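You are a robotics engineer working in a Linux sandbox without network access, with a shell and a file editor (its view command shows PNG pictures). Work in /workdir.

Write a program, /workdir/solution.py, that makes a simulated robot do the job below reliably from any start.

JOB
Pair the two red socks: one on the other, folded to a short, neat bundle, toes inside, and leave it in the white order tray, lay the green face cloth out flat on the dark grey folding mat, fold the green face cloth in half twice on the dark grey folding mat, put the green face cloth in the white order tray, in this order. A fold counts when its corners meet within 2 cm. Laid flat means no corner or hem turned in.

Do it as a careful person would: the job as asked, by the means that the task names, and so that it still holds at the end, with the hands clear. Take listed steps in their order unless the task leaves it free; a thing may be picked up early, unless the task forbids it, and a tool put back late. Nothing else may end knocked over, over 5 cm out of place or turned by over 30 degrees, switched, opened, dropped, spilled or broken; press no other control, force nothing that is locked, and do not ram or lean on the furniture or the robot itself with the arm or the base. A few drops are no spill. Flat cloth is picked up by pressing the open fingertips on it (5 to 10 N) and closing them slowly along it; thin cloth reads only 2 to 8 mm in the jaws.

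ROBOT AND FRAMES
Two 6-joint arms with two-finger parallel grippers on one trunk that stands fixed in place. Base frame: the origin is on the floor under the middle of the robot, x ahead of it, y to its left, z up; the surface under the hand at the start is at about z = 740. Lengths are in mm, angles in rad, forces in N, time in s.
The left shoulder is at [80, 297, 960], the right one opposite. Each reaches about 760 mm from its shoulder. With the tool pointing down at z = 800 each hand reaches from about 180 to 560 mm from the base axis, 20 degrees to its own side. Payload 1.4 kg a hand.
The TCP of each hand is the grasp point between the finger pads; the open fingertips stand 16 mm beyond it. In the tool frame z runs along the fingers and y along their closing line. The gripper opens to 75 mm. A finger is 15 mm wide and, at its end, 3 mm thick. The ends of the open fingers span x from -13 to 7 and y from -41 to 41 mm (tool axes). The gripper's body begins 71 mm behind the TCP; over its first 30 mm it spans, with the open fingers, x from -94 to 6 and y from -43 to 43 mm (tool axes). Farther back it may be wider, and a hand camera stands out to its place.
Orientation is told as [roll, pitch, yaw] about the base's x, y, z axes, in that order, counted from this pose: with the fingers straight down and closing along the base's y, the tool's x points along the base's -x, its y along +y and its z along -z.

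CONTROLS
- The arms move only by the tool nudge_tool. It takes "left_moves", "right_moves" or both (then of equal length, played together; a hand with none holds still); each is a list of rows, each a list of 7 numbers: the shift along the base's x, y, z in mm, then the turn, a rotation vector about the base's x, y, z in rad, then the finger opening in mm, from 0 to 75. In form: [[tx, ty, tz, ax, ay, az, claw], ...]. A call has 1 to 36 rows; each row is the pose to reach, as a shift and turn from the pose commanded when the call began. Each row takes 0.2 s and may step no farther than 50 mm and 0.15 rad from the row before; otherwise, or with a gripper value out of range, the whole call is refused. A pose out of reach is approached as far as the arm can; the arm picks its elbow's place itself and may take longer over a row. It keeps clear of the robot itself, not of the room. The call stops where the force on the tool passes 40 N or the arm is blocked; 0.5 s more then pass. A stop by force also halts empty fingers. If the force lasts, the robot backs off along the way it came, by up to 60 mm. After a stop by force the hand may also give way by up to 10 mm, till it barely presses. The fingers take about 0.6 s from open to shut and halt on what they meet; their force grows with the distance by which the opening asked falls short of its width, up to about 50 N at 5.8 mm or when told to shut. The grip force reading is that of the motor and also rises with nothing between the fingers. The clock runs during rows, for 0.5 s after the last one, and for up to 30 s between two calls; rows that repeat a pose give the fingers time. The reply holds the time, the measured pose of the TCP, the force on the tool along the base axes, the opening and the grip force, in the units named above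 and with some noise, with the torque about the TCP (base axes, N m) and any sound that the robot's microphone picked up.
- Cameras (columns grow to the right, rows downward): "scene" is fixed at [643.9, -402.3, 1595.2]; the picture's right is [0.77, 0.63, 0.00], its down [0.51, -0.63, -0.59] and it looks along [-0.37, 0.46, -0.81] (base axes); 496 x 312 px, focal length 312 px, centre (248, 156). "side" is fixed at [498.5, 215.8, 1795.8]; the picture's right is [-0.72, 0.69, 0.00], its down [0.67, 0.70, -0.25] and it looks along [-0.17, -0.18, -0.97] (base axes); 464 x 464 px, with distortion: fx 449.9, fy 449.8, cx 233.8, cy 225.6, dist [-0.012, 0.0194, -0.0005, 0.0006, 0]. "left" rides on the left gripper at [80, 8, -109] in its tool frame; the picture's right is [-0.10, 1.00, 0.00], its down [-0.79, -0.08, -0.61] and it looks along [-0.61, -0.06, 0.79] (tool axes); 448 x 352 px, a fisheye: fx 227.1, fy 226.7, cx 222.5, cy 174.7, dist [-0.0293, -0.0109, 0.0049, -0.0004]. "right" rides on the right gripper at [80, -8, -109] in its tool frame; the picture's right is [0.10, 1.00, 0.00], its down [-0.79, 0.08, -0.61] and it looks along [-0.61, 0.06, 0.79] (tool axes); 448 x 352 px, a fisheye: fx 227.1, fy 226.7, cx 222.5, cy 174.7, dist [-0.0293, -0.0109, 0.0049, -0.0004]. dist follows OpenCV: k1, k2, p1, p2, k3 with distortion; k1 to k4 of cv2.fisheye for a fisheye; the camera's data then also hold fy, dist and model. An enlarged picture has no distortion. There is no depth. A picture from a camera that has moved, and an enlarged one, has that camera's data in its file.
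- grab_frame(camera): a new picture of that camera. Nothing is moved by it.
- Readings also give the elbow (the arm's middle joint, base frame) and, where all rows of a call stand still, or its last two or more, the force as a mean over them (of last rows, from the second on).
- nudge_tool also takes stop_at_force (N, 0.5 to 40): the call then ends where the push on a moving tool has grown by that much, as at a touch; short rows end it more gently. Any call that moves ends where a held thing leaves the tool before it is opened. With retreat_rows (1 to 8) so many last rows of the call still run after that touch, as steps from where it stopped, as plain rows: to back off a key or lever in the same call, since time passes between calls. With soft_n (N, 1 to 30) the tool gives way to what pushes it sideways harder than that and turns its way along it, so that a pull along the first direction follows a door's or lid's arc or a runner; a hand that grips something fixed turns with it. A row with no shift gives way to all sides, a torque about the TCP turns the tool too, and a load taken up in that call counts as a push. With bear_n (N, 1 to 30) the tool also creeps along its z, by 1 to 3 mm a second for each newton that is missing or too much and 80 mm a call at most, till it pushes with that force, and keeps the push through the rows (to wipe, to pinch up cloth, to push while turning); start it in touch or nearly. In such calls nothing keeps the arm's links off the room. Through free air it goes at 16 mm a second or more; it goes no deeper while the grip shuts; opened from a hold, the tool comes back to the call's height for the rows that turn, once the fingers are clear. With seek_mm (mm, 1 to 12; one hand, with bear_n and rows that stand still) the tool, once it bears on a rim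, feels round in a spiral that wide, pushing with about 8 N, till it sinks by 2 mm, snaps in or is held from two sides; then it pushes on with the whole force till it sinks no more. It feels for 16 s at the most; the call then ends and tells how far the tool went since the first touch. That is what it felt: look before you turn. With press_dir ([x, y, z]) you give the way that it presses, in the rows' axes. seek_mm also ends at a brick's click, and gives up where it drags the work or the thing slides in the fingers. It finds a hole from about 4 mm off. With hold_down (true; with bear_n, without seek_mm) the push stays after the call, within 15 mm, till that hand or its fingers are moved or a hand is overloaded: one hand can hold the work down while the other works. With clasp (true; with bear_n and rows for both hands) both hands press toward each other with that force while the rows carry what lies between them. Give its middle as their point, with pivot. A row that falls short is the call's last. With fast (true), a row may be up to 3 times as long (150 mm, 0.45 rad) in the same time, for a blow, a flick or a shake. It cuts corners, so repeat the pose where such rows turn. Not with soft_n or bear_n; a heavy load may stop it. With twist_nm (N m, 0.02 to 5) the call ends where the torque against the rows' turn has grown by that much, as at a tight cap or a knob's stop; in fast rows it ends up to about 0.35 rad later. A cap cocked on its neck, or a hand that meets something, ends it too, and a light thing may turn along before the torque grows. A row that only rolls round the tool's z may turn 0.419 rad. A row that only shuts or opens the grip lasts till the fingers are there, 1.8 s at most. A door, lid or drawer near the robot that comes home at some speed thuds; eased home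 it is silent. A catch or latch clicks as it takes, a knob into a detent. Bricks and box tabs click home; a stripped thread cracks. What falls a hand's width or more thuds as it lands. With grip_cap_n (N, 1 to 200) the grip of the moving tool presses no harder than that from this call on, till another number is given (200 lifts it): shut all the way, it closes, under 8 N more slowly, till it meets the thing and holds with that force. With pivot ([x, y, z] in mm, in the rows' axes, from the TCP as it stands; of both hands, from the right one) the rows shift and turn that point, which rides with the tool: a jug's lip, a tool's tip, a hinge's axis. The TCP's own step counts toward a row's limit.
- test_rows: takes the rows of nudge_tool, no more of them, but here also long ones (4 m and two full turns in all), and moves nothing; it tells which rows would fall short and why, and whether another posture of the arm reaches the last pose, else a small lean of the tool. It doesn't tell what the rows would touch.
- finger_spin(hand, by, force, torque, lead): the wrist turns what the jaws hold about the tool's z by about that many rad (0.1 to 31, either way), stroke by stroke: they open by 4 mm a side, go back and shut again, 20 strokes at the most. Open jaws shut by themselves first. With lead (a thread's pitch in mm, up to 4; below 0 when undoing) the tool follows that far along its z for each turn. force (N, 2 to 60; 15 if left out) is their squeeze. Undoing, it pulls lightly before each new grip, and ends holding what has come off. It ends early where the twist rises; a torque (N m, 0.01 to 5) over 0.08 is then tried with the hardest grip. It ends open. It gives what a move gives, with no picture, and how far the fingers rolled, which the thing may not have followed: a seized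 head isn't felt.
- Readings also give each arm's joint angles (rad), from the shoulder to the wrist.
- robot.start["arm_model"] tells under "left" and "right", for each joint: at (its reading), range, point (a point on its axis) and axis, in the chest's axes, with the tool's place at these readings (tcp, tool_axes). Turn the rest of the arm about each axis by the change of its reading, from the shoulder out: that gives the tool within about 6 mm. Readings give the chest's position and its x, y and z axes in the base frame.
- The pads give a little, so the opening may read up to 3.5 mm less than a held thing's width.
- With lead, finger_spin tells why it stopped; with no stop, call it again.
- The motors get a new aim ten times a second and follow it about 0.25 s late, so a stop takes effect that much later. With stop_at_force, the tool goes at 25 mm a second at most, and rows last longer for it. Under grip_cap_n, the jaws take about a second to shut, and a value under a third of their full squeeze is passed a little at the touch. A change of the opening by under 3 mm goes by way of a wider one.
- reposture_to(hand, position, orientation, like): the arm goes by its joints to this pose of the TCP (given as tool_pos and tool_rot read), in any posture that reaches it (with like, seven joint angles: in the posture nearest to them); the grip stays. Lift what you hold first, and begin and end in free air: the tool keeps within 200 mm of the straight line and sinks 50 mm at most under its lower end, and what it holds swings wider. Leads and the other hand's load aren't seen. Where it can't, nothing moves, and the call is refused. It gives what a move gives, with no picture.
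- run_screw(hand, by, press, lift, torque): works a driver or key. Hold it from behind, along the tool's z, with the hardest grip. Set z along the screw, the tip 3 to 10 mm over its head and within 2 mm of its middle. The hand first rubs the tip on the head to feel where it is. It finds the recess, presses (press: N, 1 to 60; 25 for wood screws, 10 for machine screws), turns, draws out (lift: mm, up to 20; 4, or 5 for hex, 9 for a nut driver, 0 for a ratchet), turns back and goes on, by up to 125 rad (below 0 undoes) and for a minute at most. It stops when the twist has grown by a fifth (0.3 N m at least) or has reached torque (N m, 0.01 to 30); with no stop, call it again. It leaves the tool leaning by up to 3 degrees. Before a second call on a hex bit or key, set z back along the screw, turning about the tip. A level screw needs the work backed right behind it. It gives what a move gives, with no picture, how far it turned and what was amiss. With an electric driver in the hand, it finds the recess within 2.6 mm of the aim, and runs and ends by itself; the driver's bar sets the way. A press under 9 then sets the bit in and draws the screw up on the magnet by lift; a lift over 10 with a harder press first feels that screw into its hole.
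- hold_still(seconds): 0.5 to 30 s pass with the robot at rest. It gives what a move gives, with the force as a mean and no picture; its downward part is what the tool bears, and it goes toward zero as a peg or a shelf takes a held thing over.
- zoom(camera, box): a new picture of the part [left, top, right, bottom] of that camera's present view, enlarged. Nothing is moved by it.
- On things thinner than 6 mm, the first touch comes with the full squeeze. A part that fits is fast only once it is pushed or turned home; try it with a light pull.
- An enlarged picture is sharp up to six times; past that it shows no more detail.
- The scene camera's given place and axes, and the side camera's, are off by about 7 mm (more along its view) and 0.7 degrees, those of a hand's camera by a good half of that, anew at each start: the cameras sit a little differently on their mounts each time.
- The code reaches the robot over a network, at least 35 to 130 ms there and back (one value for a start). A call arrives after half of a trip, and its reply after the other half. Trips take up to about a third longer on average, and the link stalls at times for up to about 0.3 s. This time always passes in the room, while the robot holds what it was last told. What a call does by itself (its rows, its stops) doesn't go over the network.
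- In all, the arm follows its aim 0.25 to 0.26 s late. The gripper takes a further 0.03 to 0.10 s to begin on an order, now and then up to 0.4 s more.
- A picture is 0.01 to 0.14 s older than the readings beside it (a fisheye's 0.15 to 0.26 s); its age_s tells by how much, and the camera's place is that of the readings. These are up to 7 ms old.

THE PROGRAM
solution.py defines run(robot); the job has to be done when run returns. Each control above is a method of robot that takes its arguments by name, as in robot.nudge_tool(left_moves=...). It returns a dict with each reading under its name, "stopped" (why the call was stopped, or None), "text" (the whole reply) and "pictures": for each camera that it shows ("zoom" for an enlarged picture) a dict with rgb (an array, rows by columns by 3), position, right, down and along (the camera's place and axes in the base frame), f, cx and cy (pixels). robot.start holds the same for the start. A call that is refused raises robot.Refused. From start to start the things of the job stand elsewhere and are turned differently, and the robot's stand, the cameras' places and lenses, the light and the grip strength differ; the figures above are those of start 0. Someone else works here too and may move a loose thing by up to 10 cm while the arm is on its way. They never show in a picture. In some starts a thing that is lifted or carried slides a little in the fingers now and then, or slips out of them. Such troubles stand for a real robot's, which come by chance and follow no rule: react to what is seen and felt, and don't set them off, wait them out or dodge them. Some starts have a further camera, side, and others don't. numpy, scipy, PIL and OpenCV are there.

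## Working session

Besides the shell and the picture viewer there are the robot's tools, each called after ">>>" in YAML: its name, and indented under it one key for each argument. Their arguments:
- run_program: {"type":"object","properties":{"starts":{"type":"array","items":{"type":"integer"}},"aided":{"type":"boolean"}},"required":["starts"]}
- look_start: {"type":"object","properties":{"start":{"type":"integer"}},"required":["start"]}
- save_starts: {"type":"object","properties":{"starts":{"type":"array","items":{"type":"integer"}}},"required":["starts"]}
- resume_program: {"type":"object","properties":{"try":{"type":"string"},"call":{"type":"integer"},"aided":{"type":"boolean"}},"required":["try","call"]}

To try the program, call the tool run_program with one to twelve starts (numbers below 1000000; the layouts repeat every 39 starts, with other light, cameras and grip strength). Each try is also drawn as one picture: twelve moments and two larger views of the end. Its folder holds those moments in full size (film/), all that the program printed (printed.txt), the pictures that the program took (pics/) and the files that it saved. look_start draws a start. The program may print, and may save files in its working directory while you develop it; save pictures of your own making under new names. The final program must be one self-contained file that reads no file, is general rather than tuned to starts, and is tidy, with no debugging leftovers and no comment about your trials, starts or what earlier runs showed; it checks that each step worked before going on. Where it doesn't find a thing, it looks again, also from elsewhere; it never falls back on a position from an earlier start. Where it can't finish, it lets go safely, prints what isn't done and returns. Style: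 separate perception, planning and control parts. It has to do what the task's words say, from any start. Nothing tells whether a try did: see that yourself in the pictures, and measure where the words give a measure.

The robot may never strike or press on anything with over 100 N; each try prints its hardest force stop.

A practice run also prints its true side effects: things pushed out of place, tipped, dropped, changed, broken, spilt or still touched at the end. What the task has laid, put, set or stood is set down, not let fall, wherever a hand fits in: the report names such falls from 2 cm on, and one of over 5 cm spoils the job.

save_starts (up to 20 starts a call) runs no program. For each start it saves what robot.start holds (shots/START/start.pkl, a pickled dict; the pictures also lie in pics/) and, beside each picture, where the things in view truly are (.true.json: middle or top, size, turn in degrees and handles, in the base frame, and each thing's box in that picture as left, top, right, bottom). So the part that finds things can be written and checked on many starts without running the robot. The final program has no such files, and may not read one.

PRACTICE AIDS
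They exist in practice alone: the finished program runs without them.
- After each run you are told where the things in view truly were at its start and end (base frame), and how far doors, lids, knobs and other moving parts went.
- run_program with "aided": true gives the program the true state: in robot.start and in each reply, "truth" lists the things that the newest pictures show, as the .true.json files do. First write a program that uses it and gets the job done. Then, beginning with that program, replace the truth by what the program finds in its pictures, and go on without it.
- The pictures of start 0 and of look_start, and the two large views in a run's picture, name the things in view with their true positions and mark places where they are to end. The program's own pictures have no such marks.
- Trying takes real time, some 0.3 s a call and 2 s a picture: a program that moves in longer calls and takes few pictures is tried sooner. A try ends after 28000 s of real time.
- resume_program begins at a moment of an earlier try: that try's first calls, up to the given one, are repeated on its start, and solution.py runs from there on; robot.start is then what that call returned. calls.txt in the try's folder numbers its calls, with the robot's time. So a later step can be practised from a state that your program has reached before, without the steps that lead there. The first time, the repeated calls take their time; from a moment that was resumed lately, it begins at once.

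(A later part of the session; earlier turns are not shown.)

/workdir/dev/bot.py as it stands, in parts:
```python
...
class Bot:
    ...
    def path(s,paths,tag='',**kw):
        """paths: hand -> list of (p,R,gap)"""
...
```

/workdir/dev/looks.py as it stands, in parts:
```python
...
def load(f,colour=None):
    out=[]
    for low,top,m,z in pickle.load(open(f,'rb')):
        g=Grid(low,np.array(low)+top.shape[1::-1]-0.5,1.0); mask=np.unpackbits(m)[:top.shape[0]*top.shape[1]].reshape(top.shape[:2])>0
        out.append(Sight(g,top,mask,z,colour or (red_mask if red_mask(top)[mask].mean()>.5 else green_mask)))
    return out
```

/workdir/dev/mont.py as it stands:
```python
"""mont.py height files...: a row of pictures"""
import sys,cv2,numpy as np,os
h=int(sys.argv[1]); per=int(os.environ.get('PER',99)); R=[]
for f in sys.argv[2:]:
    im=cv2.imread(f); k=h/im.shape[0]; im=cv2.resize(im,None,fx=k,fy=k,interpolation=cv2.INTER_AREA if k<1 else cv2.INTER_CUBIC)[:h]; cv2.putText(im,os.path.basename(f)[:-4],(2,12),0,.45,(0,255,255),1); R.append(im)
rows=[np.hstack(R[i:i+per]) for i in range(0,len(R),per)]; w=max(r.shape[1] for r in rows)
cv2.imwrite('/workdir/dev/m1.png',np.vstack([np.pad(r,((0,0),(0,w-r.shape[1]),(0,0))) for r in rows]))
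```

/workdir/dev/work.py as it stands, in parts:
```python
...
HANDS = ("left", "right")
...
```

View /workdir/dev/m1.png

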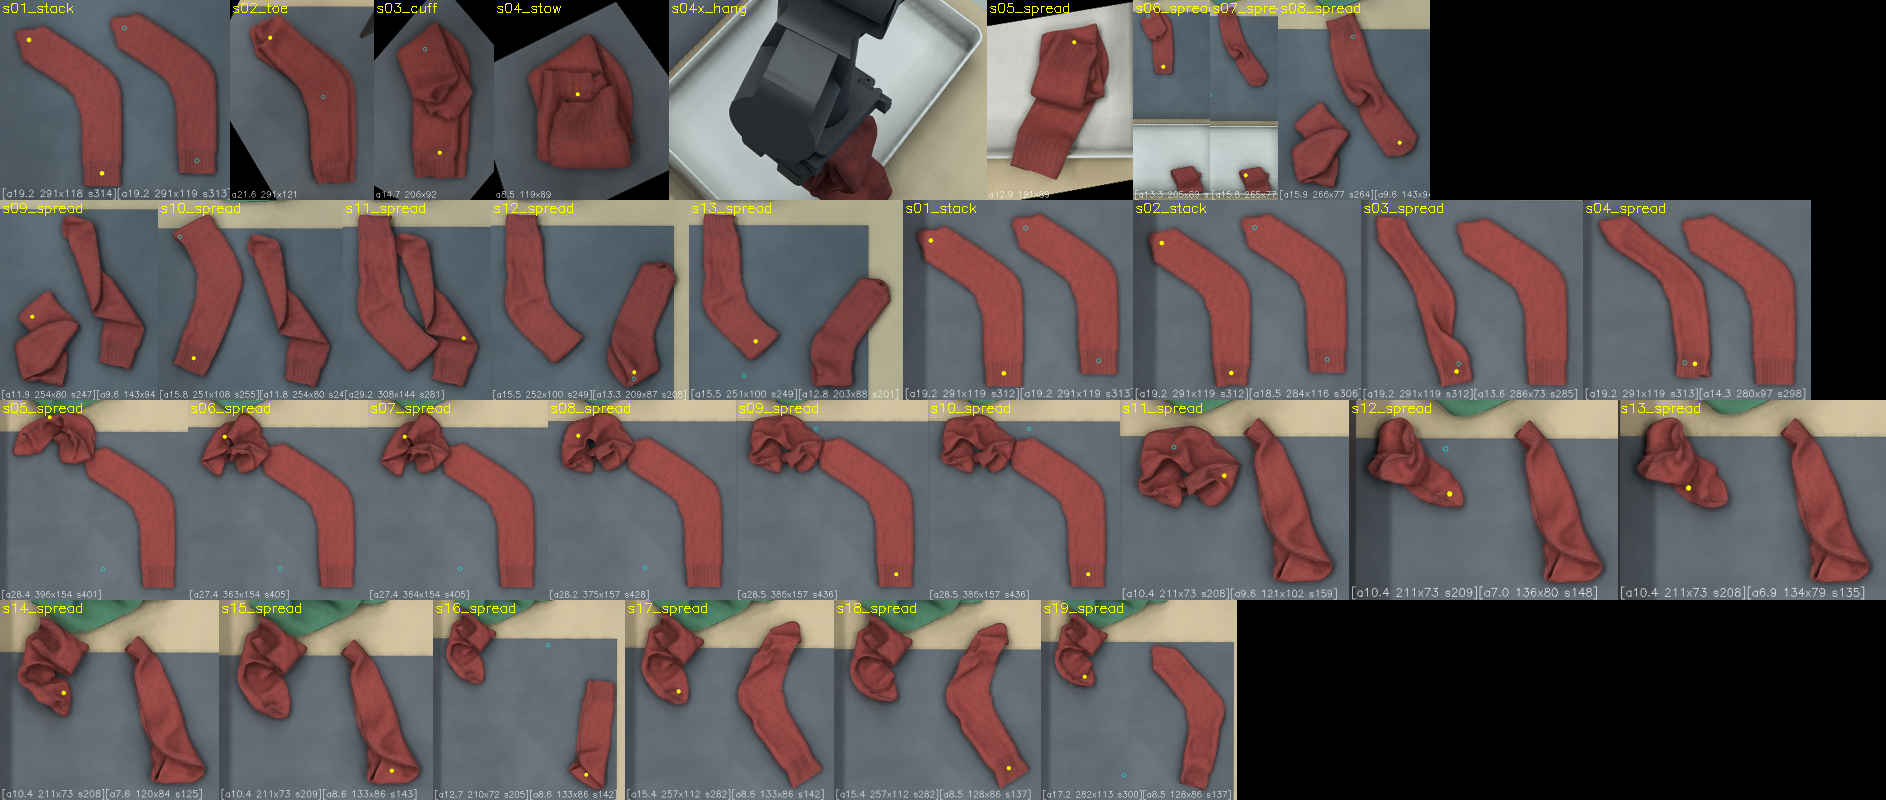

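```bash
cd /workdir; grep -n "" runs/054_start1191/log.txt | sed -n 1,75p | cut -c1-230; sed -n 1,60p dev/hook.py
```

```text
1:#1 [4|4] nudge  L14 [259.8 500.7 940.3] Fz=-1.8 g=39.9/0 R14 [ 256.7 -497.4  938.5] Fz=-1.8 g=40.0/0
2:#5 [8|13] nudge  L14 [276.1  92.3 926.1] Fz=-1.5 g=39.9/0 R14 [ 277.4 -213.5  931.5] Fz=-0.5 g=40.0/0
3:#8 [11|20] nudge  L9 [282.5  99.2 830.2] Fz=2.2 g=39.9/0 R9 [ 281.5 -223.2  829.7] Fz=2.1 g=40.0/0
4:#11 [15|27] nudge  L15 [306.9  66.6 826.3] Fz=1.3 g=39.9/0 R15 [ 304.7 -190.2  825.4] Fz=0.4 g=40.0/0
5:#14 [18|34] nudge  L11 [436.7  80.8 834.2] Fz=0.9 g=39.9/0 R11 [ 432.8 -201.7  829.6] Fz=1.4 g=40.0/0
6:#17 [28|64] nudge  L14 [258.5 496.6 939.6] Fz=-2.6 g=39.9/0 R14 [ 260.2 -496.1  940.7] Fz=-2.5 g=40.0/0
7:== LOOK 1 call 20 [a19.2 291x119 s312][a19.2 291x119 s313] at [443.8 -88. ] tray [498. 228.]
8:== DO stack 1.0 l[324.4  48.1]y0l8>[474.4  28.1]y0 r[ 208.8 -162.6]y-60l-28>[ 358.8 -182.2]y-60 edges l[324.6  68.1]>[474.6  48.1] r[ 192.  -173.5]>[ 342.  -193.1]
9:#22 [35|82] nudge  L15 [322.2  62.7 823.1] Fz=2.9 g=29.1/0 R15 [ 195.5 -173.5  814.7] Fz=1.0 g=29.1/0
10:drift [ 1. -2.] 0.005
11:drift [-4. -1.] 0.004
12:#25 [37|88] nudge  L3 [323.6  60.3 769.7] Fz=1.8 g=29.1/0 R3 [ 203.1 -172.7  765.2] Fz=1.6 g=29.1/0
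13:#26 [38|92] nudge  L2 [327.9  57.7 747.3] Fz=3.5 g=29.1/0 R2 [ 204.6 -172.1  747.9] Fz=3.0 g=29.1/0
14:close_in l [-1.8 -0.3 25.5] > [ 2.5 -2.9  3. ] r [10.8 -1.8 19. ] > [12.3 -1.2  1.6]
15:#27 [39|97] nudge  L2 [325.6  59.5 742.2] Fz=10.2 g=29.1/0 R2 [ 203.7 -171.7  746.6] Fz=1.9 g=29.1/0
16:#28 [41|119] nudge {'grip_cap_n': 200} L7 [324.2  48.3 741.7] Fz=11.0 g=2.3/38 R7 [ 218.7 -161.1  746.7] Fz=3.6 g=0.2/10
17:#29 [42|137] nudge {'grip_cap_n': 45} L2 [324.6  44.4 743.5] Fz=3.3 g=2.3/38 R2 [ 219.  -160.2  747.2] Fz=1.2 g=0.2/10
18:#30 [43|148] nudge  L3 [320.   43.4 760.8] Fz=-3.5 g=2.3/38 R3 [ 221.9 -159.9  772.1] Fz=-2.7 g=0.2/10
19:#31 [44|154] nudge  L1 [324.   49.2 760.9] Fz=-1.9 g=2.3/38 R1 [ 215.5 -161.6  765.8] Fz=3.1 g=0.2/10
20:close_in l [-4.6 -9.   5.3] > [-0.6 -3.2  5.4] r [ 9.8  4.3 12.9] > [3.4 2.6 6.6]
21:#32 [46|164] nudge  L5 [318.3  54.9 807.6] Fz=-3.4 g=30.5/0 R5 [ 222.5 -181.4  805.1] Fz=-2.4 g=30.1/0
22:#33 [49|170] nudge  L15 [259.7 495.4 942.6] Fz=-3.3 g=40.3/0 R15 [ 260.4 -497.1  939.1] Fz=-2.4 g=40.1/0
23:SETBACK the fabric is not in the fingers
24:#34 [50|172] nudge  L1 [259.8 495.8 943.5] Fz=-2.8 g=40.3/0 R1 [ 259.6 -496.1  940.2] Fz=-2.7 g=40.1/0
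25:#35 [52|174] nudge  L4 [259.8 495.9 943. ] Fz=-0.8 g=40.3/0 R4 [ 259.7 -496.4  940.2] Fz=-1.6 g=40.1/0
26:== LOOK 2 call 38 [a19.2 291x119 s312][a18.5 284x116 s306] at [443.7 -87.9] tray [498. 228.]
27:== DO stack 1.0 l[321.9  49.6]y0l8>[474.4  28.1]y0 r[ 210.4 -158. ]y-60l-28>[ 358.7 -182.4]y-60 edges l[322.3  69.6]>[474.6  48.1] r[ 193.7 -169.1]>[ 341.9 -193.3]
28:#40 [59|197] nudge  L15 [320.5  62.7 820.2] Fz=1.5 g=29.1/0 R15 [ 197.  -168.2  816.2] Fz=2.7 g=29.1/0
29:drift [ 1. -2.] 0.008
30:drift [-4.  0.] 0.004
31:#43 [61|207] nudge  L3 [323.1  59.6 769.1] Fz=2.5 g=29.1/0 R3 [ 201.5 -166.8  767.2] Fz=2.9 g=29.1/0
32:#44 [62|210] nudge  L2 [322.4  60.1 746.1] Fz=3.3 g=29.1/0 R2 [ 200.  -165.7  747.3] Fz=2.4 g=29.1/0
33:close_in l [ 0.2 -2.6 24.8] > [-0.6 -2.1  1.8] r [ 7.6 -1.5 20.9] > [ 6.2 -0.4  1. ]
34:#45 [63|217] nudge  L2 [321.2  61.5 742.2] Fz=6.9 g=29.0/0 R2 [ 201.7 -165.7  746.5] Fz=6.0 g=29.2/0
35:#46 [65|266] nudge {'grip_cap_n': 200} L7 [319.6  52.1 741.9] Fz=8.4 g=2.5/33 R7 [ 218.4 -156.6  746.6] Fz=3.9 g=2.0/30
36:#47 [66|283] nudge {'grip_cap_n': 45} L2 [322.1  46.4 745.2] Fz=2.7 g=2.4/54 R2 [ 219.2 -154.9  747.3] Fz=2.0 g=1.6/54
37:#48 [67|296] nudge  L3 [319.   43.9 762.3] Fz=-1.8 g=2.4/54 R3 [ 224.5 -154.2  770.3] Fz=-3.8 g=1.6/54
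38:#49 [69|334] nudge  L18 [371.1  18.9 844.1] Fz=-1.9 g=2.4/54 R18 [ 250.6 -206.5  794.1] Fz=-6.4 g=1.1/54 STOP stopped in row 6 (right hand): the force on the tool passed its limit at 41 N (the reading
39:SETBACK stopped in row 6 (right hand): the force on the tool passed its limit at 41 N (the readings are from after the stop); the commanded pose is now the measured one
40:#50 [70|357] nudge  R1 [ 245.7 -199.5  801. ] Fz=-2.6 g=40.1/0
41:#51 [74|378] nudge  R12 [ 258.2 -488.5  950. ] Fz=-2.6 g=40.1/0
42:#52 [75|392] nudge  L6 [335.4  23.3 776.8] Fz=1.0 g=2.4/54
43:#53 [77|398] nudge  L3 [336.9  21.9 776.9] Fz=0.6 g=45.4/0
44:#54 [81|404] nudge  L16 [262.3 500.8 947.6] Fz=-1.9 g=39.7/0
45:== LOOK 3 call 57 [a19.2 291x119 s312][a13.6 286x73 s285] at [443.7 -88. ] tray [498. 228.]
46:== DO spread 6.8 l[336.9  28. ]y-15l4>[340.   16.4]y0 edges l[342.5  47.2]>[340.   36.4]
47:#59 [89|428] nudge  L16 [346.1  38.4 835.4] Fz=2.7 g=28.7/0
48:drift [ 2. -2.] 0.017
49:#61 [90|433] nudge  L3 [347.4  37.5 782.5] Fz=1.3 g=28.7/0
50:#62 [91|437] nudge  L2 [339.5  42.7 743.3] Fz=2.6 g=28.7/0
51:close_in l [ 4.8 -2.6 38.7] > [-3.2  2.7 -0.6]
52:#63 [92|445] nudge  L2 [339.   43.3 741.9] Fz=10.4 g=28.4/0
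53:#64 [94|463] nudge {'grip_cap_n': 200} L7 [335.6  32.6 741.8] Fz=11.1 g=2.3/39
54:#65 [96|476] nudge {'grip_cap_n': 45} L2 [336.1  29.6 743.8] Fz=4.1 g=2.2/39
55:#66 [97|493] nudge  L4 [336.3  30.4 771.9] Fz=-2.7 g=2.2/39
56:#67 [102|541] nudge  L21 [ 333.4 -240.5 1038.4] Fz=-4.6 g=1.8/38
57:#68 [105|561] hold_ {'seconds': 2.0}
58:#69 [110|604] nudge  L22 [346.2  17.9 780.7] Fz=3.2 g=1.8/38
59:#70 [111|613] nudge  L2 [339.3  18.4 759.2] Fz=3.3 g=1.8/38
60:close_in l [ 6.2  1.5 20.7] > [-0.7  2.  -0.8]
61:#71 [112|620] nudge  L5 [334.7  58.3 796.1] Fz=-4.1 g=29.5/0
62:#72 [117|625] nudge  L15 [266.8 495.2 949.9] Fz=-2.9 g=39.7/0
63:== LOOK 4 call 75 [a19.2 291x119 s313][a14.3 280x97 s298] at [443.6 -87.9] tray [498. 228.]
64:== DO spread 6.8 l[355.5  17.5]y-5l4>[340.   16.4]y0 edges l[357.6  37.4]>[340.   36.4]
65:#77 [124|643] nudge  L16 [361.9  30.6 834. ] Fz=2.1 g=29.5/0
66:drift [ 2. -2.] 0.005
67:#79 [126|648] nudge  L3 [363.4  29.9 782.3] Fz=1.8 g=29.5/0
68:#80 [127|650] nudge  L2 [357.7  32.3 743.2] Fz=2.9 g=29.5/0
69:close_in l [ 4.7 -0.1 38.5] > [-1.   2.3 -0.7]
70:#81 [128|656] nudge  L2 [357.1  32.7 742. ] Fz=8.7 g=29.2/0
71:#82 [130|670] nudge {'grip_cap_n': 200} L7 [354.2  19.3 741.8] Fz=10.4 g=2.1/41
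72:#83 [131|677] nudge {'grip_cap_n': 45} L2 [354.4  17.2 743.3] Fz=4.5 g=2.1/41
73:#84 [132|687] nudge  L4 [353.6  16.4 771. ] Fz=-2.6 g=2.1/40
74:#85 [138|722] nudge  L20 [ 327. -229. 1029.] Fz=-0.2 g=2.1/40 STOP stopped in row 20 (left hand): the arm was blocked; the commanded pose is now the measured
75:SETBACK stopped in row 20 (left hand): the arm was blocked; the commanded pose is now the measured one
"""development harness: logs every call, keeps the truth"""
import sys,os,pickle,time,json
import numpy as np, cv2
np.set_printoptions(precision=1,suppress=True,linewidth=200)
class Spy:
    def __init__(s,robot):
        s.r=robot; s.start=robot.start; s.Refused=robot.Refused; s.n=0; s.truth=robot.start.get('truth'); s.f=open('log.txt','w'); s.rec=[]; s.t0=time.time(); s.clock=0; s.body=None; s.quiet=False
        s.number=int(os.getcwd().split('start')[-1].split('_')[0])
    def log(s,*a): print(*a,file=s.f,flush=True)
    def __getattr__(s,name):
        def call(**kw):
            r=getattr(s.r,name)(**kw); s.n+=1
            if r.get('truth'): s.truth=r['truth']
            s.clock=r.get('clock',s.clock)
            if name in('nudge_tool','hold_still'):
                s.rec.append((s.n,name,kw,{k:v for k,v in r.items() if k not in('pictures','truth','text')}))
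                t=f"#{s.n} [{s.clock:.0f}|{time.time()-s.t0:.0f}] {name[:5]} {({k:v for k,v in kw.items() if 'moves' not in k and k!='press_dir'}) or ''}"
                for h in('left','right'):
                    if h+'_moves' in kw:
                        p=r[h+'_tool_pos']
                        if s.body:
                            s.body.arms[h].update(r); p=s.body.arms[h].tip.p
                        t+=f" {h[0].upper()}{len(kw[h+'_moves'])} {np.array(p)} Fz={r[h+'_contact_force'][2]} g={r[h+'_finger_gap']}/{r[h+'_gripper_force']:.0f}"
                if r['stopped']: t+=' STOP '+r['stopped'][:90]
                for k in r:
                    if 'reach' in k or 'sound' in k or 'clear' in k: t+=f' !{k[:24]}: {str(r[k])[-90:]}'
                s.log(t)
            return r
        return call
    def things(s,name): return [t for t in (s.truth or []) if t['name']==name]
    def save(s): pickle.dump(s.rec,open('rec.pkl','wb'))
def saveimg(name,rgb): cv2.imwrite(name+'.png',np.ascontiguousarray(rgb[...,::-1]))
def begin(robot,fresh=False):
    import work as W
    spy=Spy(robot); b=W.Body(spy); spy.body=b
    f=f'/workdir/dev/cal_{spy.number}.pkl'
    if fresh or not os.path.exists(f):
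        shots=W.calibrate(b); pickle.dump((b.calibration,shots),open(f,'wb'))
    else: b.use(pickle.load(open(f,'rb'))[0])
    return spy,b
def resume(robot):
    import work as W
    spy=Spy(robot); st=pickle.load(open(f'/workdir/shots/{spy.number}/start.pkl','rb'))
    spy.start=st; b=W.Body(spy); spy.body=b; b.use(pickle.load(open(f'/workdir/dev/cal_{spy.number}.pkl','rb'))[0])
    b.wait(0.5)
    for a in b.arms.values(): a.command=a.read; a.gap=a.opening if a.opening>20 else 0
    return spy,b
def snap(b,name,centre,rad=150,h=60,cams=('scene','side')):
    import work as W
    c=np.array(centre[:2],float); ims=[]
    for cam in cams:
        if cam in W.HANDS: ims.append(b.raw_picture(cam).rgb)
        elif cam in b.plain: ims.append(b.close_up(cam,W.box_points(c-rad,c+rad,h)).rgb)
    b.robot.k=getattr(b.robot,'__dict__').get('k',0)+1
    for cam,im in zip(cams,ims): saveimg(f's{b.robot.k:02d}_{name}_{cam}',im)
```

```bash
cd /workdir; grep -B3 "STOP\|out of reach" runs/054_start1191/log.txt | grep "^#" | cut -c1-200; ls runs/054_start1191 | head -5; ls runs/054_start1191/film; sed -n '/^class Kinematics/,$p' src/p0_head.py
```

```text
#46 [65|266] nudge {'grip_cap_n': 200} L7 [319.6  52.1 741.9] Fz=8.4 g=2.5/33 R7 [ 218.4 -156.6  746.6] Fz=3.9 g=2.0/30
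#47 [66|283] nudge {'grip_cap_n': 45} L2 [322.1  46.4 745.2] Fz=2.7 g=2.4/54 R2 [ 219.2 -154.9  747.3] Fz=2.0 g=1.6/54
#48 [67|296] nudge  L3 [319.   43.9 762.3] Fz=-1.8 g=2.4/54 R3 [ 224.5 -154.2  770.3] Fz=-3.8 g=1.6/54
#49 [69|334] nudge  L18 [371.1  18.9 844.1] Fz=-1.9 g=2.4/54 R18 [ 250.6 -206.5  794.1] Fz=-6.4 g=1.1/54 STOP stopped in row 6 (right hand): the force on the tool passed its limit at 41 N (the reading
#82 [130|670] nudge {'grip_cap_n': 200} L7 [354.2  19.3 741.8] Fz=10.4 g=2.1/41
#83 [131|677] nudge {'grip_cap_n': 45} L2 [354.4  17.2 743.3] Fz=4.5 g=2.1/41
#84 [132|687] nudge  L4 [353.6  16.4 771. ] Fz=-2.6 g=2.1/40
#85 [138|722] nudge  L20 [ 327. -229. 1029.] Fz=-0.2 g=2.1/40 STOP stopped in row 20 (left hand): the arm was blocked; the commanded pose is now the measured
#100 [164|852] nudge {'grip_cap_n': 200} R7 [ 274.8 -256.1  739.9] Fz=7.4 g=1.3/37
#101 [165|862] nudge {'grip_cap_n': 45} R2 [ 279.1 -255.   740.8] Fz=1.4 g=1.3/37
#102 [166|875] nudge  R4 [ 282.5 -248.3  775.3] Fz=-3.7 g=1.3/37
#103 [169|898] nudge  R35 [ 359.4 -155.6  899.3] Fz=9.2 g=0.0/17 STOP stopped in row 8 (right hand): the force on the tool passed its limit at 43 N (the reading
#105 [174|908] nudge  L19 [268.8 489.2 949.5] Fz=-0.2 g=40.9/0 R19 [ 198.1 -527.3  881. ] Fz=-0.3 g=40.1/0
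#110 [183|924] nudge  R19 [ 201.8 -255.9  797.8] Fz=2.4 g=28.6/0 !right hand out of reach,: row 17 (row 17: the arm would meet the robot's body; short by 38.0 mm and 0.0 rad)
#122 [202|981] nudge {'grip_cap_n': 200} R7 [ 271.1 -209.8  743.1] Fz=7.2 g=3.4/22
#123 [203|990] nudge {'grip_cap_n': 45} R2 [ 274.6 -208.7  744. ] Fz=2.8 g=3.0/54
#124 [204|1001] nudge  R3 [ 278.1 -206.8  764.2] Fz=-3.5 g=3.0/54
#125 [206|1024] nudge  R33 [ 279.7 -184.7  798.6] Fz=-9.3 g=2.6/54 STOP stopped in row 7 (right hand): the force on the tool passed its limit at 48 N (the reading
#141 [232|1131] nudge {'grip_cap_n': 200} R7 [ 276.5 -208.9  742.5] Fz=7.0 g=3.2/46
#142 [233|1141] nudge {'grip_cap_n': 45} R2 [ 282.2 -206.4  744.7] Fz=1.7 g=3.2/46
#143 [234|1155] nudge  R4 [ 288.2 -204.2  777.8] Fz=-5.5 g=3.2/46
#144 [237|1185] nudge  R30 [ 288.1 -178.8  816.5] Fz=-6.3 g=2.8/44 STOP stopped in row 7 (right hand): the force on the tool passed its limit at 44 N (the reading
#149 [247|1250] nudge  R18 [ 270.7 -493.8  947.8] Fz=-1.8 g=39.4/0
#154 [255|1273] nudge  R19 [489.   39.  876.6] Fz=0.3 g=28.7/0 !right hand out of reach,: 5 (row 15: the arm can't take that pose from this posture; short by 12.0 mm and 0.017 rad)
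#185 [314|1626] nudge {'grip_cap_n': 200} R7 [ 332.7 -186.2  742.4] Fz=9.6 g=2.9/41
#186 [315|1637] nudge {'grip_cap_n': 45} R2 [ 332.7 -185.4  743.1] Fz=5.3 g=2.9/41
#187 [316|1655] nudge  R3 [ 324.8 -186.1  760.4] Fz=-2.1 g=2.9/41
#188 [321|1703] nudge  R28 [ 252.4 -198.1  991.2] Fz=-10.1 g=2.5/40 STOP stopped in row 16 (right hand): the force on the tool passed its limit at 41 N (the readin
#203 [347|1803] nudge {'grip_cap_n': 200} R7 [ 282.  -159.9  742.4] Fz=10.0 g=2.5/31
#204 [348|1810] nudge {'grip_cap_n': 45} R2 [ 281.4 -160.   742.5] Fz=3.7 g=2.0/55
#205 [349|1821] nudge  R4 [ 271.4 -172.   769.5] Fz=-8.5 g=2.0/54
#206 [351|1829] nudge  R35 [ 270.9 -182.6  790.4] Fz=-8.7 g=1.9/54 STOP stopped in row 5 (right hand): the force on the tool passed its limit at 57 N (the reading
#221 [374|1910] nudge {'grip_cap_n': 200} R7 [ 228.5 -164.8  745.1] Fz=3.9 g=2.9/54
#222 [376|1917] nudge {'grip_cap_n': 45} R2 [ 228.  -166.4  745.6] Fz=1.1 g=2.8/54
#223 [377|1928] nudge  R3 [ 234.7 -170.4  771.9] Fz=-3.5 g=2.8/55
#224 [379|1938] nudge  R21 [ 270.2 -186.4  804.7] Fz=-7.2 g=2.1/54 STOP stopped in row 6 (right hand): the force on the tool passed its limit at 43 N (the reading
#239 [401|2016] nudge {'grip_cap_n': 200} R7 [ 271.4 -169.8  742. ] Fz=9.7 g=2.1/29
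#240 [402|2023] nudge {'grip_cap_n': 45} R2 [ 270.2 -170.5  742.4] Fz=2.2 g=1.9/54
#241 [403|2031] nudge  R4 [ 268.5 -177.6  760.6] Fz=-12.9 g=1.9/54
#242 [405|2044] nudge  R22 [ 276.1 -185.4  774.9] Fz=-13.7 g=1.7/54 STOP stopped in row 4 (right hand): the force on the tool passed its limit at 49 N (the reading
#296 [507|2835] nudge {'grip_cap_n': 200} R7 [ 261.8 -159.9  743.1] Fz=6.9 g=2.6/46
#297 [508|2844] nudge {'grip_cap_n': 45} R2 [ 261.2 -160.2  743.7] Fz=1.1 g=2.6/45
#298 [510|2857] nudge  R3 [ 261.4 -164.5  767.6] Fz=-3.0 g=2.6/45
#299 [512|2871] nudge  R20 [ 277.5 -185.8  791. ] Fz=-6.8 g=2.7/44 STOP stopped in row 6 (right hand): the force on the tool passed its limit at 46 N (the reading
#332 [573|3237] nudge {'grip_cap_n': 200} R7 [ 263.3 -161.1  742.9] Fz=8.6 g=2.5/32
#333 [574|3245] nudge {'grip_cap_n': 45} R2 [ 262.6 -161.9  743.6] Fz=4.4 g=2.5/54
#334 [576|3262] nudge  R4 [ 260.3 -169.9  769.7] Fz=-4.8 g=2.5/54
#335 [577|3270] nudge  R19 [ 270.5 -184.2  785.3] Fz=-6.9 g=2.5/54 STOP stopped in row 5 (right hand): the force on the tool passed its limit at 48 N (the reading
#338 [581|3289] nudge  R4 [ 253.9 -188.8  770.4] Fz=-2.1 g=2.5/54
#339 [583|3297] nudge  R3 [ 252.4 -189.3  769.9] Fz=-2.1 g=45.7/0
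#340 [586|3304] nudge  R12 [ 254.9 -498.7  948.8] Fz=-2.1 g=40.3/0
calls.txt
film
film.png
log.txt
look01.pkl
00_0s.png
01_35s.png
02_61s.png
03_89s.png
04_117s.png
05_149s.png
06_197s.png
07_247s.png
08_309s.png
09_384s.png
10_477s.png
11_586s.png
class Kinematics:
    """An arm: a swing, three pitch joints, a sideways wrist joint and a roll. Poses may be stacked."""

    # Balls that cover the fingers, the gripper and its camera (tool frame), then the wrist and the forearm.
    GRIPPER = np.array([[-6, 0, -20], [-22, 30, -92], [-22, -30, -92], [-74, 32, -92], [-74, -32, -92],
                        [-44, 0, -140], [35, 0, -125], [92, 0, -122]])
    RADII = np.array([24, 28, 28, 30, 30, 32, 14, 16, 36, 38, 40, 40, 40, 40])

    def __init__(self, model, chest):
        used = [i for i, axis in enumerate(model["axis"]) if length(np.array(axis)) > 0.5]
        points = np.array(model["point"])[used] + chest
        R = Rotation.from_matrix(np.array(model["tool_axes"]).T).as_matrix()
        knuckle = points[5] + R[:, 2] * ((points[4] - points[5]) @ R[:, 2])
        self.base = at_height(points[0], points[1, 2])
        self.shoulder = length(points[1] - self.base)
        self.links = length(np.diff([*points[1:4], knuckle], axis=0))
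        self.knuckle = R.T @ (knuckle - model["tcp"] - chest)
        rest = self._bends(np.array([*points[1:4], knuckle]), unit(points[1] - self.base))
        self.limits = (np.array(model["range"]) - np.array(model["at"])[:, None])[used[1:4]] + rest[:, None]
        self.most_roll = model["range"][used[5]][1]
        self.shift = np.zeros(3)        # of the true wrist from where it is read

    @staticmethod
    def _bends(joints, out):
        links = np.diff(joints, axis=-2)
        return wrap(np.diff(np.arctan2(-links[..., 2], dot(links, out[..., None, :])), axis=-1, prepend=0))

    def _elbow_slack(self, span, out, as_read):
        """How much more the elbow may straighten. Near full stretch, true or as read, the readings are worthless."""
        error, (upper, fore, _) = dot(out, self.shift), self.links
        span = span + np.maximum(0.2 * error, -1.5 * error) + as_read * error
        return np.arccos(np.clip((span ** 2 - upper ** 2 - fore ** 2) / (2 * upper * fore), -1, 1)) - 0.2

    def solve(self, tool, as_read=False):
        """The places of shoulder, elbow, wrist and knuckle, the least angle to a pitch limit, and the roll."""
        knuckle, fingers = tool.p + tool.R @ self.knuckle, tool.R[..., 2]
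        out = unit((knuckle - self.base) * [1, 1, 0])
        across = np.cross(UP, out)
        link = unit(fingers - dot(fingers, across)[..., None] * across)
        shoulder, wrist = self.base + self.shoulder * out, knuckle - self.links[2] * link
        span, way = length(wrist - shoulder)[..., None], unit(wrist - shoulder)
        along = (span ** 2 + self.links[0] ** 2 - self.links[1] ** 2) / (2 * span)
        elbow = shoulder + along * way + np.sqrt(np.maximum(self.links[0] ** 2 - along ** 2, 0)) * np.cross(way, across)
        joints = np.stack([shoulder, elbow, wrist, knuckle], -2)
        bends = self._bends(joints, out)
        slack = np.minimum(bends - self.limits[:, 0], self.limits[:, 1] - bends).min(-1)
        slack = np.minimum(slack, self._elbow_slack(span[..., 0], out, as_read))
        back = np.cross(across, link)
        return joints, slack, np.arctan2(-dot(back, tool.R[..., 1]), dot(back, tool.R[..., 0]))

    def jacobian(self, tool):
        joints = self.solve(tool)[0]
        across = unit(np.cross(UP, joints[0] - self.base))
        axes = np.array([UP, across, across, across, unit(np.cross(across, tool.R[:, 2])), tool.R[:, 2]])
        return np.vstack([np.cross(axes, tool.p - np.array([self.base, *joints, joints[3]])).T, axes.T])

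    def balls(self, tool):
        joints = self.solve(tool)[0]
        shoulder, elbow, wrist, knuckle = np.moveaxis(joints, -2, 0)
        motor = knuckle + 85 * unit(np.cross(tool.R[..., 2], np.cross(UP, shoulder - self.base)))
        arm = np.stack([motor] + [wrist + share * (elbow - wrist) for share in np.linspace(0, 1, 5)], -2)
        return np.concatenate([tool.p[..., None, :] + self.GRIPPER @ np.swapaxes(tool.R, -1, -2), arm], -2)
```

```bash
cd /workdir; cat > dev/rows.py <<'E'
"""rows.py RUN_DIR call: rows of a call and its reply"""
import sys; sys.path.insert(0,'/workdir/dev')
from work import *
import pickle
np.set_printoptions(precision=1,suppress=True,linewidth=200)
rec=pickle.load(open(sys.argv[1]+'/rec.pkl','rb'))
for n in map(int,sys.argv[2:]):
    i=[k for k,r in enumerate(rec) if r[0]==n][0]; _,name,kw,r=rec[i]; p=rec[i-1][3]
    print('call',n,r['stopped'])
    for h in HANDS:
        if h+'_moves' in kw:
            print(h,'from',p[h+'_tool_pos'],p[h+'_tool_rot'],'F',p[h+'_contact_force'],'q',p[h+'_joint angles']); print(np.array(kw[h+'_moves'])[:10]*[1,1,1,57,57,57,1]); print('to',r[h+'_tool_pos'],r[h+'_tool_rot'],'F',r[h+'_contact_force'],'T',r[h+'_ft_torque'],'q',r[h+'_joint angles'],'elbow',r[h+'_elbow'])
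E
python dev/rows.py runs/054_start1191 49 85; grep -n "STOP" runs/05[34]*/log.txt | grep -v 1191 | cut -c1-260
```

```text
call 49 stopped in row 6 (right hand): the force on the tool passed its limit at 41 N (the readings are from after the stop); the commanded pose is now the measured one
left from [312.9, 26.4, 787.9] [-0.189, -0.173, 0.067] F [0.9, 1.4, -1.8] q [0.737, 0.506, 0.0, 2.007, 0.374, 1.562, 0.787]
[[ 10.6  -2.3  27.6   0.   -0.1   0.    0. ]
 [ 21.2  -4.7  55.1   0.1  -0.1   0.    0. ]
 [ 31.8  -7.   82.7   0.1  -0.2   0.    0. ]
 [ 58.9 -11.6  83.2  -2.2  -1.5  -0.2   0. ]
 [ 86.  -16.1  83.7  -4.5  -2.9  -0.5   0. ]
 [113.1 -20.7  84.3  -6.8  -4.2  -0.7   0. ]
 [140.2 -25.3  84.8  -9.1  -5.5  -0.9   0. ]
 [167.3 -29.8  85.3 -11.4  -6.8  -1.1   0. ]
 [194.4 -34.4  85.8 -13.7  -8.2  -1.4   0. ]
 [221.6 -39.   86.3 -16.   -9.5  -1.6   0. ]]
to [365.8, 4.0, 870.8] [-0.244, -0.189, 0.071] F [4.4, -3.5, -1.9] T [-0.15, -0.1, -0.06] q [0.679, 0.497, 0.0, 1.651, 0.691, 1.518, 0.735] elbow [173.8, 208.3, 1190.7]
right from [228.8, -163.9, 786.4] [0.103, 0.52, -0.984] F [-1.0, 0.0, -3.8] q [0.12, 0.379, 0.0, 2.524, 0.389, 1.063, 1.091]
[[  5.7  -7.6  27.1   0.1  -0.   -0.    0. ]
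 [ 11.3 -15.1  54.2   0.1  -0.1  -0.    0. ]
 [ 17.  -22.7  81.2   0.2  -0.1  -0.1   0. ]
 [ 43.5 -28.7  81.5  -2.9  -3.6  -0.9   0. ]
 [ 70.  -34.8  81.7  -6.   -7.1  -1.6   0. ]
 [ 96.5 -40.8  82.   -9.1 -10.6  -2.4   0. ]
 [122.9 -46.8  82.2 -12.2 -14.2  -3.2   0. ]
 [149.4 -52.9  82.5 -15.3 -17.7  -4.    0. ]
 [175.9 -58.9  82.8 -18.4 -21.2  -4.8   0. ]
 [202.4 -65.   83.  -21.6 -24.7  -5.6   0. ]]
to [253.1, -212.2, 812.1] [-0.008, 0.295, -0.988] F [0.1, 1.5, -6.4] T [-0.11, 0.07, 0.03] q [0.054, 0.244, 0.0, 2.386, 0.67, 1.323, 1.021] elbow [142.5, -293.8, 1215.8]
call 85 stopped in row 20 (left hand): the arm was blocked; the commanded pose is now the measured one
left from [348.6, -0.6, 795.4] [-0.18, -0.145, -0.016] F [1.0, 1.0, -2.6] q [0.721, 0.654, 0.0, 1.716, 0.545, 1.527, 0.696]
[[  -4.5  -11.4   20.6   -0.4   -0.1   -0.     0. ]
 [  -9.   -22.8   41.3   -0.8   -0.1   -0.     0. ]
 [ -13.5  -34.2   61.9   -1.2   -0.2   -0.     0. ]
 [ -18.   -45.6   82.6   -1.6   -0.3   -0.1    0. ]
 [ -22.5  -57.   103.2   -2.    -0.3   -0.1    0. ]
 [ -27.   -68.3  123.9   -2.4   -0.4   -0.1    0. ]
 [ -31.5  -79.7  144.5   -2.8   -0.5   -0.1    0. ]
 [ -36.   -91.1  165.1   -3.2   -0.5   -0.1    0. ]
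 [ -40.5 -102.5  185.8   -3.6   -0.6   -0.1    0. ]
 [ -45.1 -112.4  206.8   -7.4   -2.3   -0.2    0. ]]
to [309.1, -233.4, 1065.8] [-0.828, -0.255, 0.15] F [-0.6, -0.9, -0.2] T [-0.11, 0.05, -0.01] q [1.033, 0.641, 0.0, 0.918, 0.731, 1.45, 1.126] elbow [148.7, 147.4, 1171.3]
runs/053_start1095/log.txt:19:#31 [44|159] nudge  L20 [341.2 179.5 830.3] Fz=0.4 g=2.2/34 R20 [236.7 -25.4 834.1] Fz=1.7 g=0.1/42 STOP stopped in row 5 (right hand): the held thing left the tool; the commanded pose is now the
runs/053_start1095/log.txt:155:#168 [281|1237] nudge  L30 [355.6 -34.5 779.5] Fz=-3.7 g=2.1/55 STOP stopped in row 9 (left hand): the force on the tool passed its limit at 48 N (the readings
runs/053_start1098/log.txt:106:#127 [220|1296] nudge  L3 [ 372.6 -173.2  770.4] Fz=0.5 g=0.0/39 STOP stopped in row 3 (left hand): the held thing left the tool; the commanded pose is now the 
runs/053_start1098/log.txt:121:#142 [243|1338] nudge  L17 [358.2 -46.7 789. ] Fz=1.1 g=0.2/31 STOP stopped in row 8 (left hand): the held thing left the tool; the commanded pose is now the 
runs/053_start1116/log.txt:309:#331 [546|2018] nudge  L2 [543.1  77.9 743.1] Fz=1.9 g=32.9/0 R2 [ 541.4 -167.8  743.4] Fz=1.9 g=32.8/0 STOP stopped in row 2 (right hand): the force on the tool passed its limit at 40 N (the reading
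runs/053_start1120/log.txt:98:#119 [207|1045] nudge  L11 [435.9   5.5 779.4] Fz=1.2 g=0.0/37 STOP stopped in row 8 (left hand): the held thing left the tool; the commanded pose is now the 
runs/054_start1172/log.txt:194:#221 [402|1948] nudge  L2 [553.1  86.2 740.7] Fz=1.5 g=33.3/0 R2 [ 542.1 -170.6  743.7] Fz=0.8 g=32.5/0 STOP stopped in row 2 (left hand): the force on the tool passed its limit at 40 N (the readings
runs/054_start1175/log.txt:145:#167 [292|1817] nudge  L2 [556.6  85.3 782.7] Fz=0.7 g=0.0/40 R2 [ 515.2 -144.8  772. ] Fz=-0.7 g=2.6/52 STOP stopped in row 2 (left hand): the held thing left the tool; the commanded pose is now the 
runs/054_start1175/log.txt:278:#302 [533|2865] nudge  R32 [ 536.3   -6.4 1086.6] Fz=-1.2 g=0.2/40 STOP stopped in row 27 (right hand): the held thing left the tool; the commanded pose is now th
runs/054_start1178/log.txt:223:#246 [420|2055] nudge  L2 [577.5  79.6 742.8] Fz=0.5 g=33.0/0 R2 [ 575.1 -179.8  741.6] Fz=0.4 g=33.4/0 STOP stopped in row 2 (left hand): the force on the tool passed its limit at 40 N (the readings
runs/054_start1186/log.txt:15:#26 [40|117] nudge  L2 [570.5  89.2 742.2] Fz=1.1 g=29.0/0 R2 [ 441.  -140.3  739.4] Fz=1.1 g=28.5/0 STOP stopped in row 2 (left hand): the force on the tool passed its limit at 40 N (the readings
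runs/054_start1188/log.txt:219:#243 [419|2301] nudge  R4 [437.3  -8.5 776.4] Fz=0.7 g=0.0/43 STOP stopped in row 4 (right hand): the held thing left the tool; the commanded pose is now the
```

```bash
cd /workdir; python dev/mont.py 420 runs/054_start1191/film/02_61s.png runs/054_start1191/film/05_149s.png runs/054_start1191/film/10_477s.png
```

```text
(no output)
```

View /workdir/dev/m1.png

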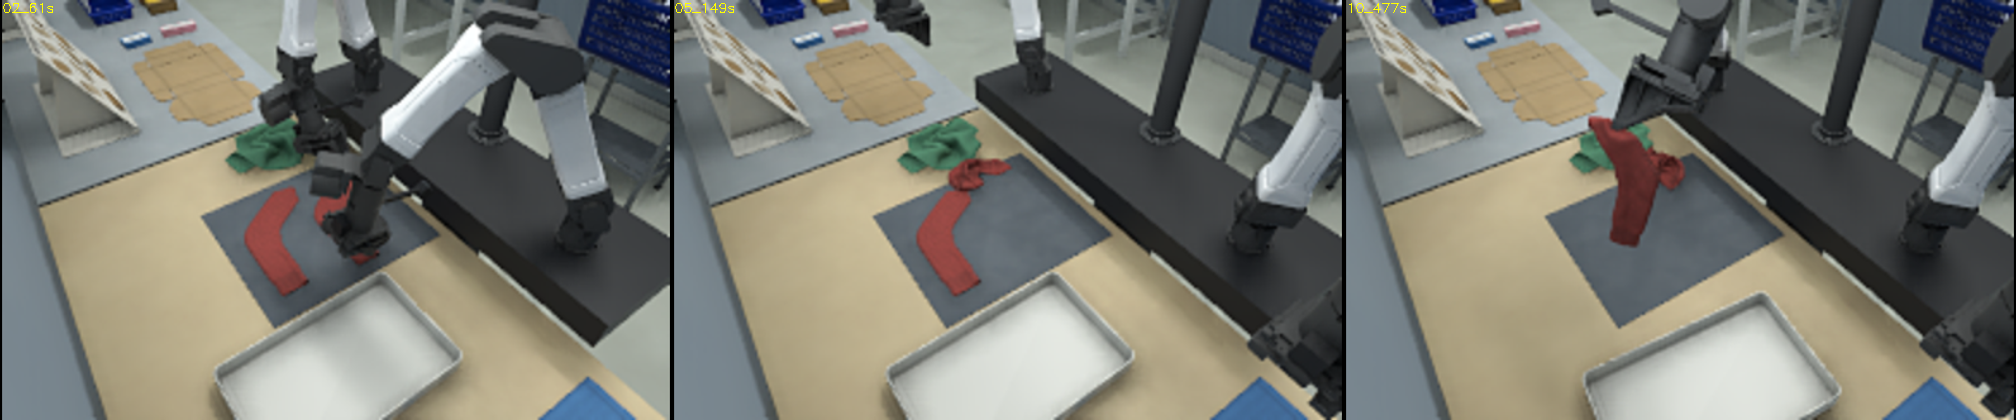

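```bash
cd /workdir; python dev/rows.py runs/054_start1172 220 221; python dev/rows.py runs/054_start1178 246;  python dev/rows.py runs/054_start1186 26; sed -n 186,196p runs/054_start1172/log.txt | cut -c1-200; sed -n 9,16p runs/054_start1186/log.txt | cut -c1-200
```

```text
call 220 None
left from [556.0, 92.3, 790.9] [-0.009, -0.442, -1.318] F [-5.1, 1.7, 0.9] q [0.347, 1.094, 0.0, 0.915, 0.88, 1.206, -0.925]
[[  0.1  -4.8 -10.8  -0.   -0.    0.   33. ]
 [  0.2  -9.5 -21.6  -0.1  -0.    0.   33. ]]
to [557.5, 83.8, 773.6] [0.002, -0.447, -1.335] F [-5.8, 3.6, 1.6] T [0.08, 0.01, -0.07] q [0.361, 1.131, 0.0, 0.915, 0.833, 1.206, -0.923] elbow [303.0, 209.7, 1071.1]
right from [542.2, -179.7, 789.1] [0.133, -0.433, 1.442] F [-8.6, -2.1, 0.4] q [0.175, 1.134, 0.0, 0.838, 1.171, 1.119, -1.297]
[[  1.8   2.6 -12.6  -0.    0.    0.   33. ]
 [  3.7   5.1 -25.2  -0.    0.    0.   33. ]]
to [545.0, -176.1, 765.9] [0.135, -0.433, 1.447] F [-12.2, -3.1, 0.9] T [-0.13, 0.03, 0.01] q [0.182, 1.189, 0.0, 0.824, 1.131, 1.119, -1.295] elbow [318.6, -253.7, 1061.0]
call 221 stopped in row 2 (left hand): the force on the tool passed its limit at 40 N (the readings are from after the stop); the commanded pose is now the measured one
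left from [557.5, 83.8, 773.6] [0.002, -0.447, -1.335] F [-5.8, 3.6, 1.6] q [0.361, 1.131, 0.0, 0.915, 0.833, 1.206, -0.923]
[[ -8.1   3.6 -13.9   0.9   2.    0.   33. ]
 [-16.1   7.1 -30.8   1.9   4.    0.1  33. ]]
to [556.0, 85.0, 763.5] [-0.011, -0.442, -1.33] F [-3.6, 2.2, 1.5] T [0.0, -0.04, -0.01] q [0.36, 1.15, 0.0, 0.916, 0.822, 1.204, -0.925] elbow [300.4, 206.7, 1068.1]
right from [545.0, -176.1, 765.9] [0.135, -0.433, 1.447] F [-12.2, -3.1, 0.9] q [0.182, 1.189, 0.0, 0.824, 1.131, 1.119, -1.295]
[[ -6.3  -1.8 -10.8  -0.5   1.6   0.1  33. ]
 [-12.5  -3.7 -24.7  -1.    3.1   0.2  33. ]]
to [547.1, -175.9, 761.6] [0.136, -0.431, 1.445] F [-0.4, -0.5, 0.8] T [-0.02, -0.12, -0.02] q [0.182, 1.213, 0.0, 0.794, 1.141, 1.119, -1.295] elbow [323.3, -252.0, 1052.3]
call 246 stopped in row 2 (left hand): the force on the tool passed its limit at 40 N (the readings are from after the stop); the commanded pose is now the measured one
left from [575.9, 91.2, 766.8] [-0.15, -0.52, -0.925] F [-1.0, -0.6, 2.3] q [0.304, 1.176, 0.0, 0.876, 0.74, 1.15, -0.588]
[[ -8.5   3.5 -14.9   0.9   2.1   0.   33. ]
 [-17.1   7.1 -32.8   1.9   4.2   0.   33. ]]
to [576.0, 91.1, 760.3] [-0.152, -0.518, -0.925] F [0.8, 0.1, 0.5] T [0.0, -0.05, 0.0] q [0.302, 1.19, 0.0, 0.876, 0.728, 1.15, -0.588] elbow [312.1, 221.0, 1057.6]
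right from [580.0, -183.5, 767.3] [0.084, -0.539, 1.229] F [-0.2, -0.3, 2.6] q [0.129, 1.168, 0.0, 0.878, 0.913, 1.054, -1.075]
[[ -7.9  -1.9 -13.1  -0.6   2.   -0.   33. ]
 [-15.9  -3.9 -29.2  -1.1   3.9  -0.   33. ]]
to [577.6, -183.3, 759.3] [0.093, -0.539, 1.225] F [-3.4, -0.6, 0.4] T [0.0, -0.03, 0.0] q [0.129, 1.176, 0.0, 0.894, 0.895, 1.051, -1.073] elbow [318.9, -264.1, 1061.6]
call 26 stopped in row 2 (left hand): the force on the tool passed its limit at 40 N (the readings are from after the stop); the commanded pose is now the measured one
left from [570.1, 97.5, 766.1] [-0.096, -0.381, -0.023] F [-0.2, 0.0, 2.2] q [0.363, 1.098, 0.0, 1.016, 0.637, 1.604, 0.314]
[[ -9.1   3.6 -14.6   0.9   2.2  -0.   29. ]
 [-18.2   7.3 -32.2   1.8   4.3  -0.1  29. ]]
to [568.9, 97.8, 758.5] [-0.096, -0.375, -0.024] F [-0.3, 0.1, 1.1] T [0.02, -0.11, 0.04] q [0.363, 1.11, 0.0, 1.025, 0.621, 1.602, 0.314] elbow [302.5, 209.9, 1075.7]
right from [444.6, -141.9, 765.2] [0.093, -0.07, -1.009] F [-0.3, 0.2, 2.6] q [0.305, 0.731, 0.0, 1.712, 0.59, 1.614, 1.307]
[[ -6.9  -2.8  -7.4  -0.7   1.5   0.1  29. ]
 [-13.7  -5.7 -17.8  -1.4   2.9   0.1  29. ]]
to [443.5, -142.4, 759.2] [0.087, -0.07, -1.007] F [0.3, -0.1, 1.1] T [0.0, -0.04, -0.03] q [0.305, 0.745, 0.0, 1.716, 0.578, 1.614, 1.307] elbow [249.5, -239.5, 1154.9]
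== DO f1 0.9 l[541.5  79.7]y-75l28>[308.1  89.4]y-110 r[ 526.5 -167.8]y85l24>[ 294.2 -154.8]y85 edges l[565.3  82.8]>[285.   95.8] r[ 550.4 -169.5]>[ 270.3 -153.1]
place [414.1 -27. ] 0.9874709141451574 lead [0. 0. 0.] tilts [1, 1]
#216 [398|1940] nudge  L17 [548.7  96.2 827.6] Fz=2.7 g=33.3/0 R17 [ 531.7 -176.1  828.9] Fz=2.2 g=32.7/0
drift [-4.  0.] 0.012
drift [-2.  0.] 0.004
#219 [399|1944] nudge  L3 [553.5  93.2 768.1] Fz=0.9 g=33.3/0 R3 [ 537.4 -174.5  771.3] Fz=0.4 g=32.7/0
#220 [401|1945] nudge  L2 [554.9  84.9 750.6] Fz=1.6 g=33.3/0 R2 [ 540.  -170.8  748.1] Fz=0.9 g=32.7/0
close_in l [ 0.1  9.2 21.8] > [1.5 1.  4.3] r [-3.6 -5.2 25.2] > [-0.9 -1.6  2. ]
#221 [402|1948] nudge  L2 [553.1  86.2 740.7] Fz=1.5 g=33.3/0 R2 [ 542.1 -170.6  743.7] Fz=0.8 g=32.5/0 STOP stopped in row 2 (left hand): the force on the tool passed its limit at 40 N (the readings
SETBACK stopped in row 2 (left hand): the force on the tool passed its limit at 40 N (the readings are from after the stop); the commanded pose is now the measured one
#222 [403|1952] nudge  L1 [550.5  86.1 741.4] Fz=1.7 g=40.0/0 R1 [ 539.5 -170.3  744.8] Fz=1.1 g=39.5/0
#21 [36|94] nudge  L16 [567.6  90.4 827.9] Fz=1.8 g=29.0/0 R16 [ 442.5 -140.1  824.8] Fz=1.8 g=28.5/0
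drift [ 2. -2.] 0.008
drift [-1.  2.] 0.010
#24 [38|108] nudge  L3 [571.6  88.7 775.9] Fz=2.5 g=29.0/0 R3 [ 442.  -139.2  771.8] Fz=1.2 g=28.5/0
#25 [39|111] nudge  L2 [571.8  88.9 749.9] Fz=2.2 g=29.0/0 R2 [ 442.2 -139.8  745.4] Fz=2.6 g=28.5/0
close_in l [ 0.2 -1.3 30. ] > [ 0.5 -1.2  4. ] r [-0.1  1.3 27.9] > [0.  0.7 1.5]
#26 [40|117] nudge  L2 [570.5  89.2 742.2] Fz=1.1 g=29.0/0 R2 [ 441.  -140.3  739.4] Fz=1.1 g=28.5/0 STOP stopped in row 2 (left hand): the force on the tool passed its limit at 40 N (the readings
SETBACK stopped in row 2 (left hand): the force on the tool passed its limit at 40 N (the readings are from after the stop); the commanded pose is now the measured one
```

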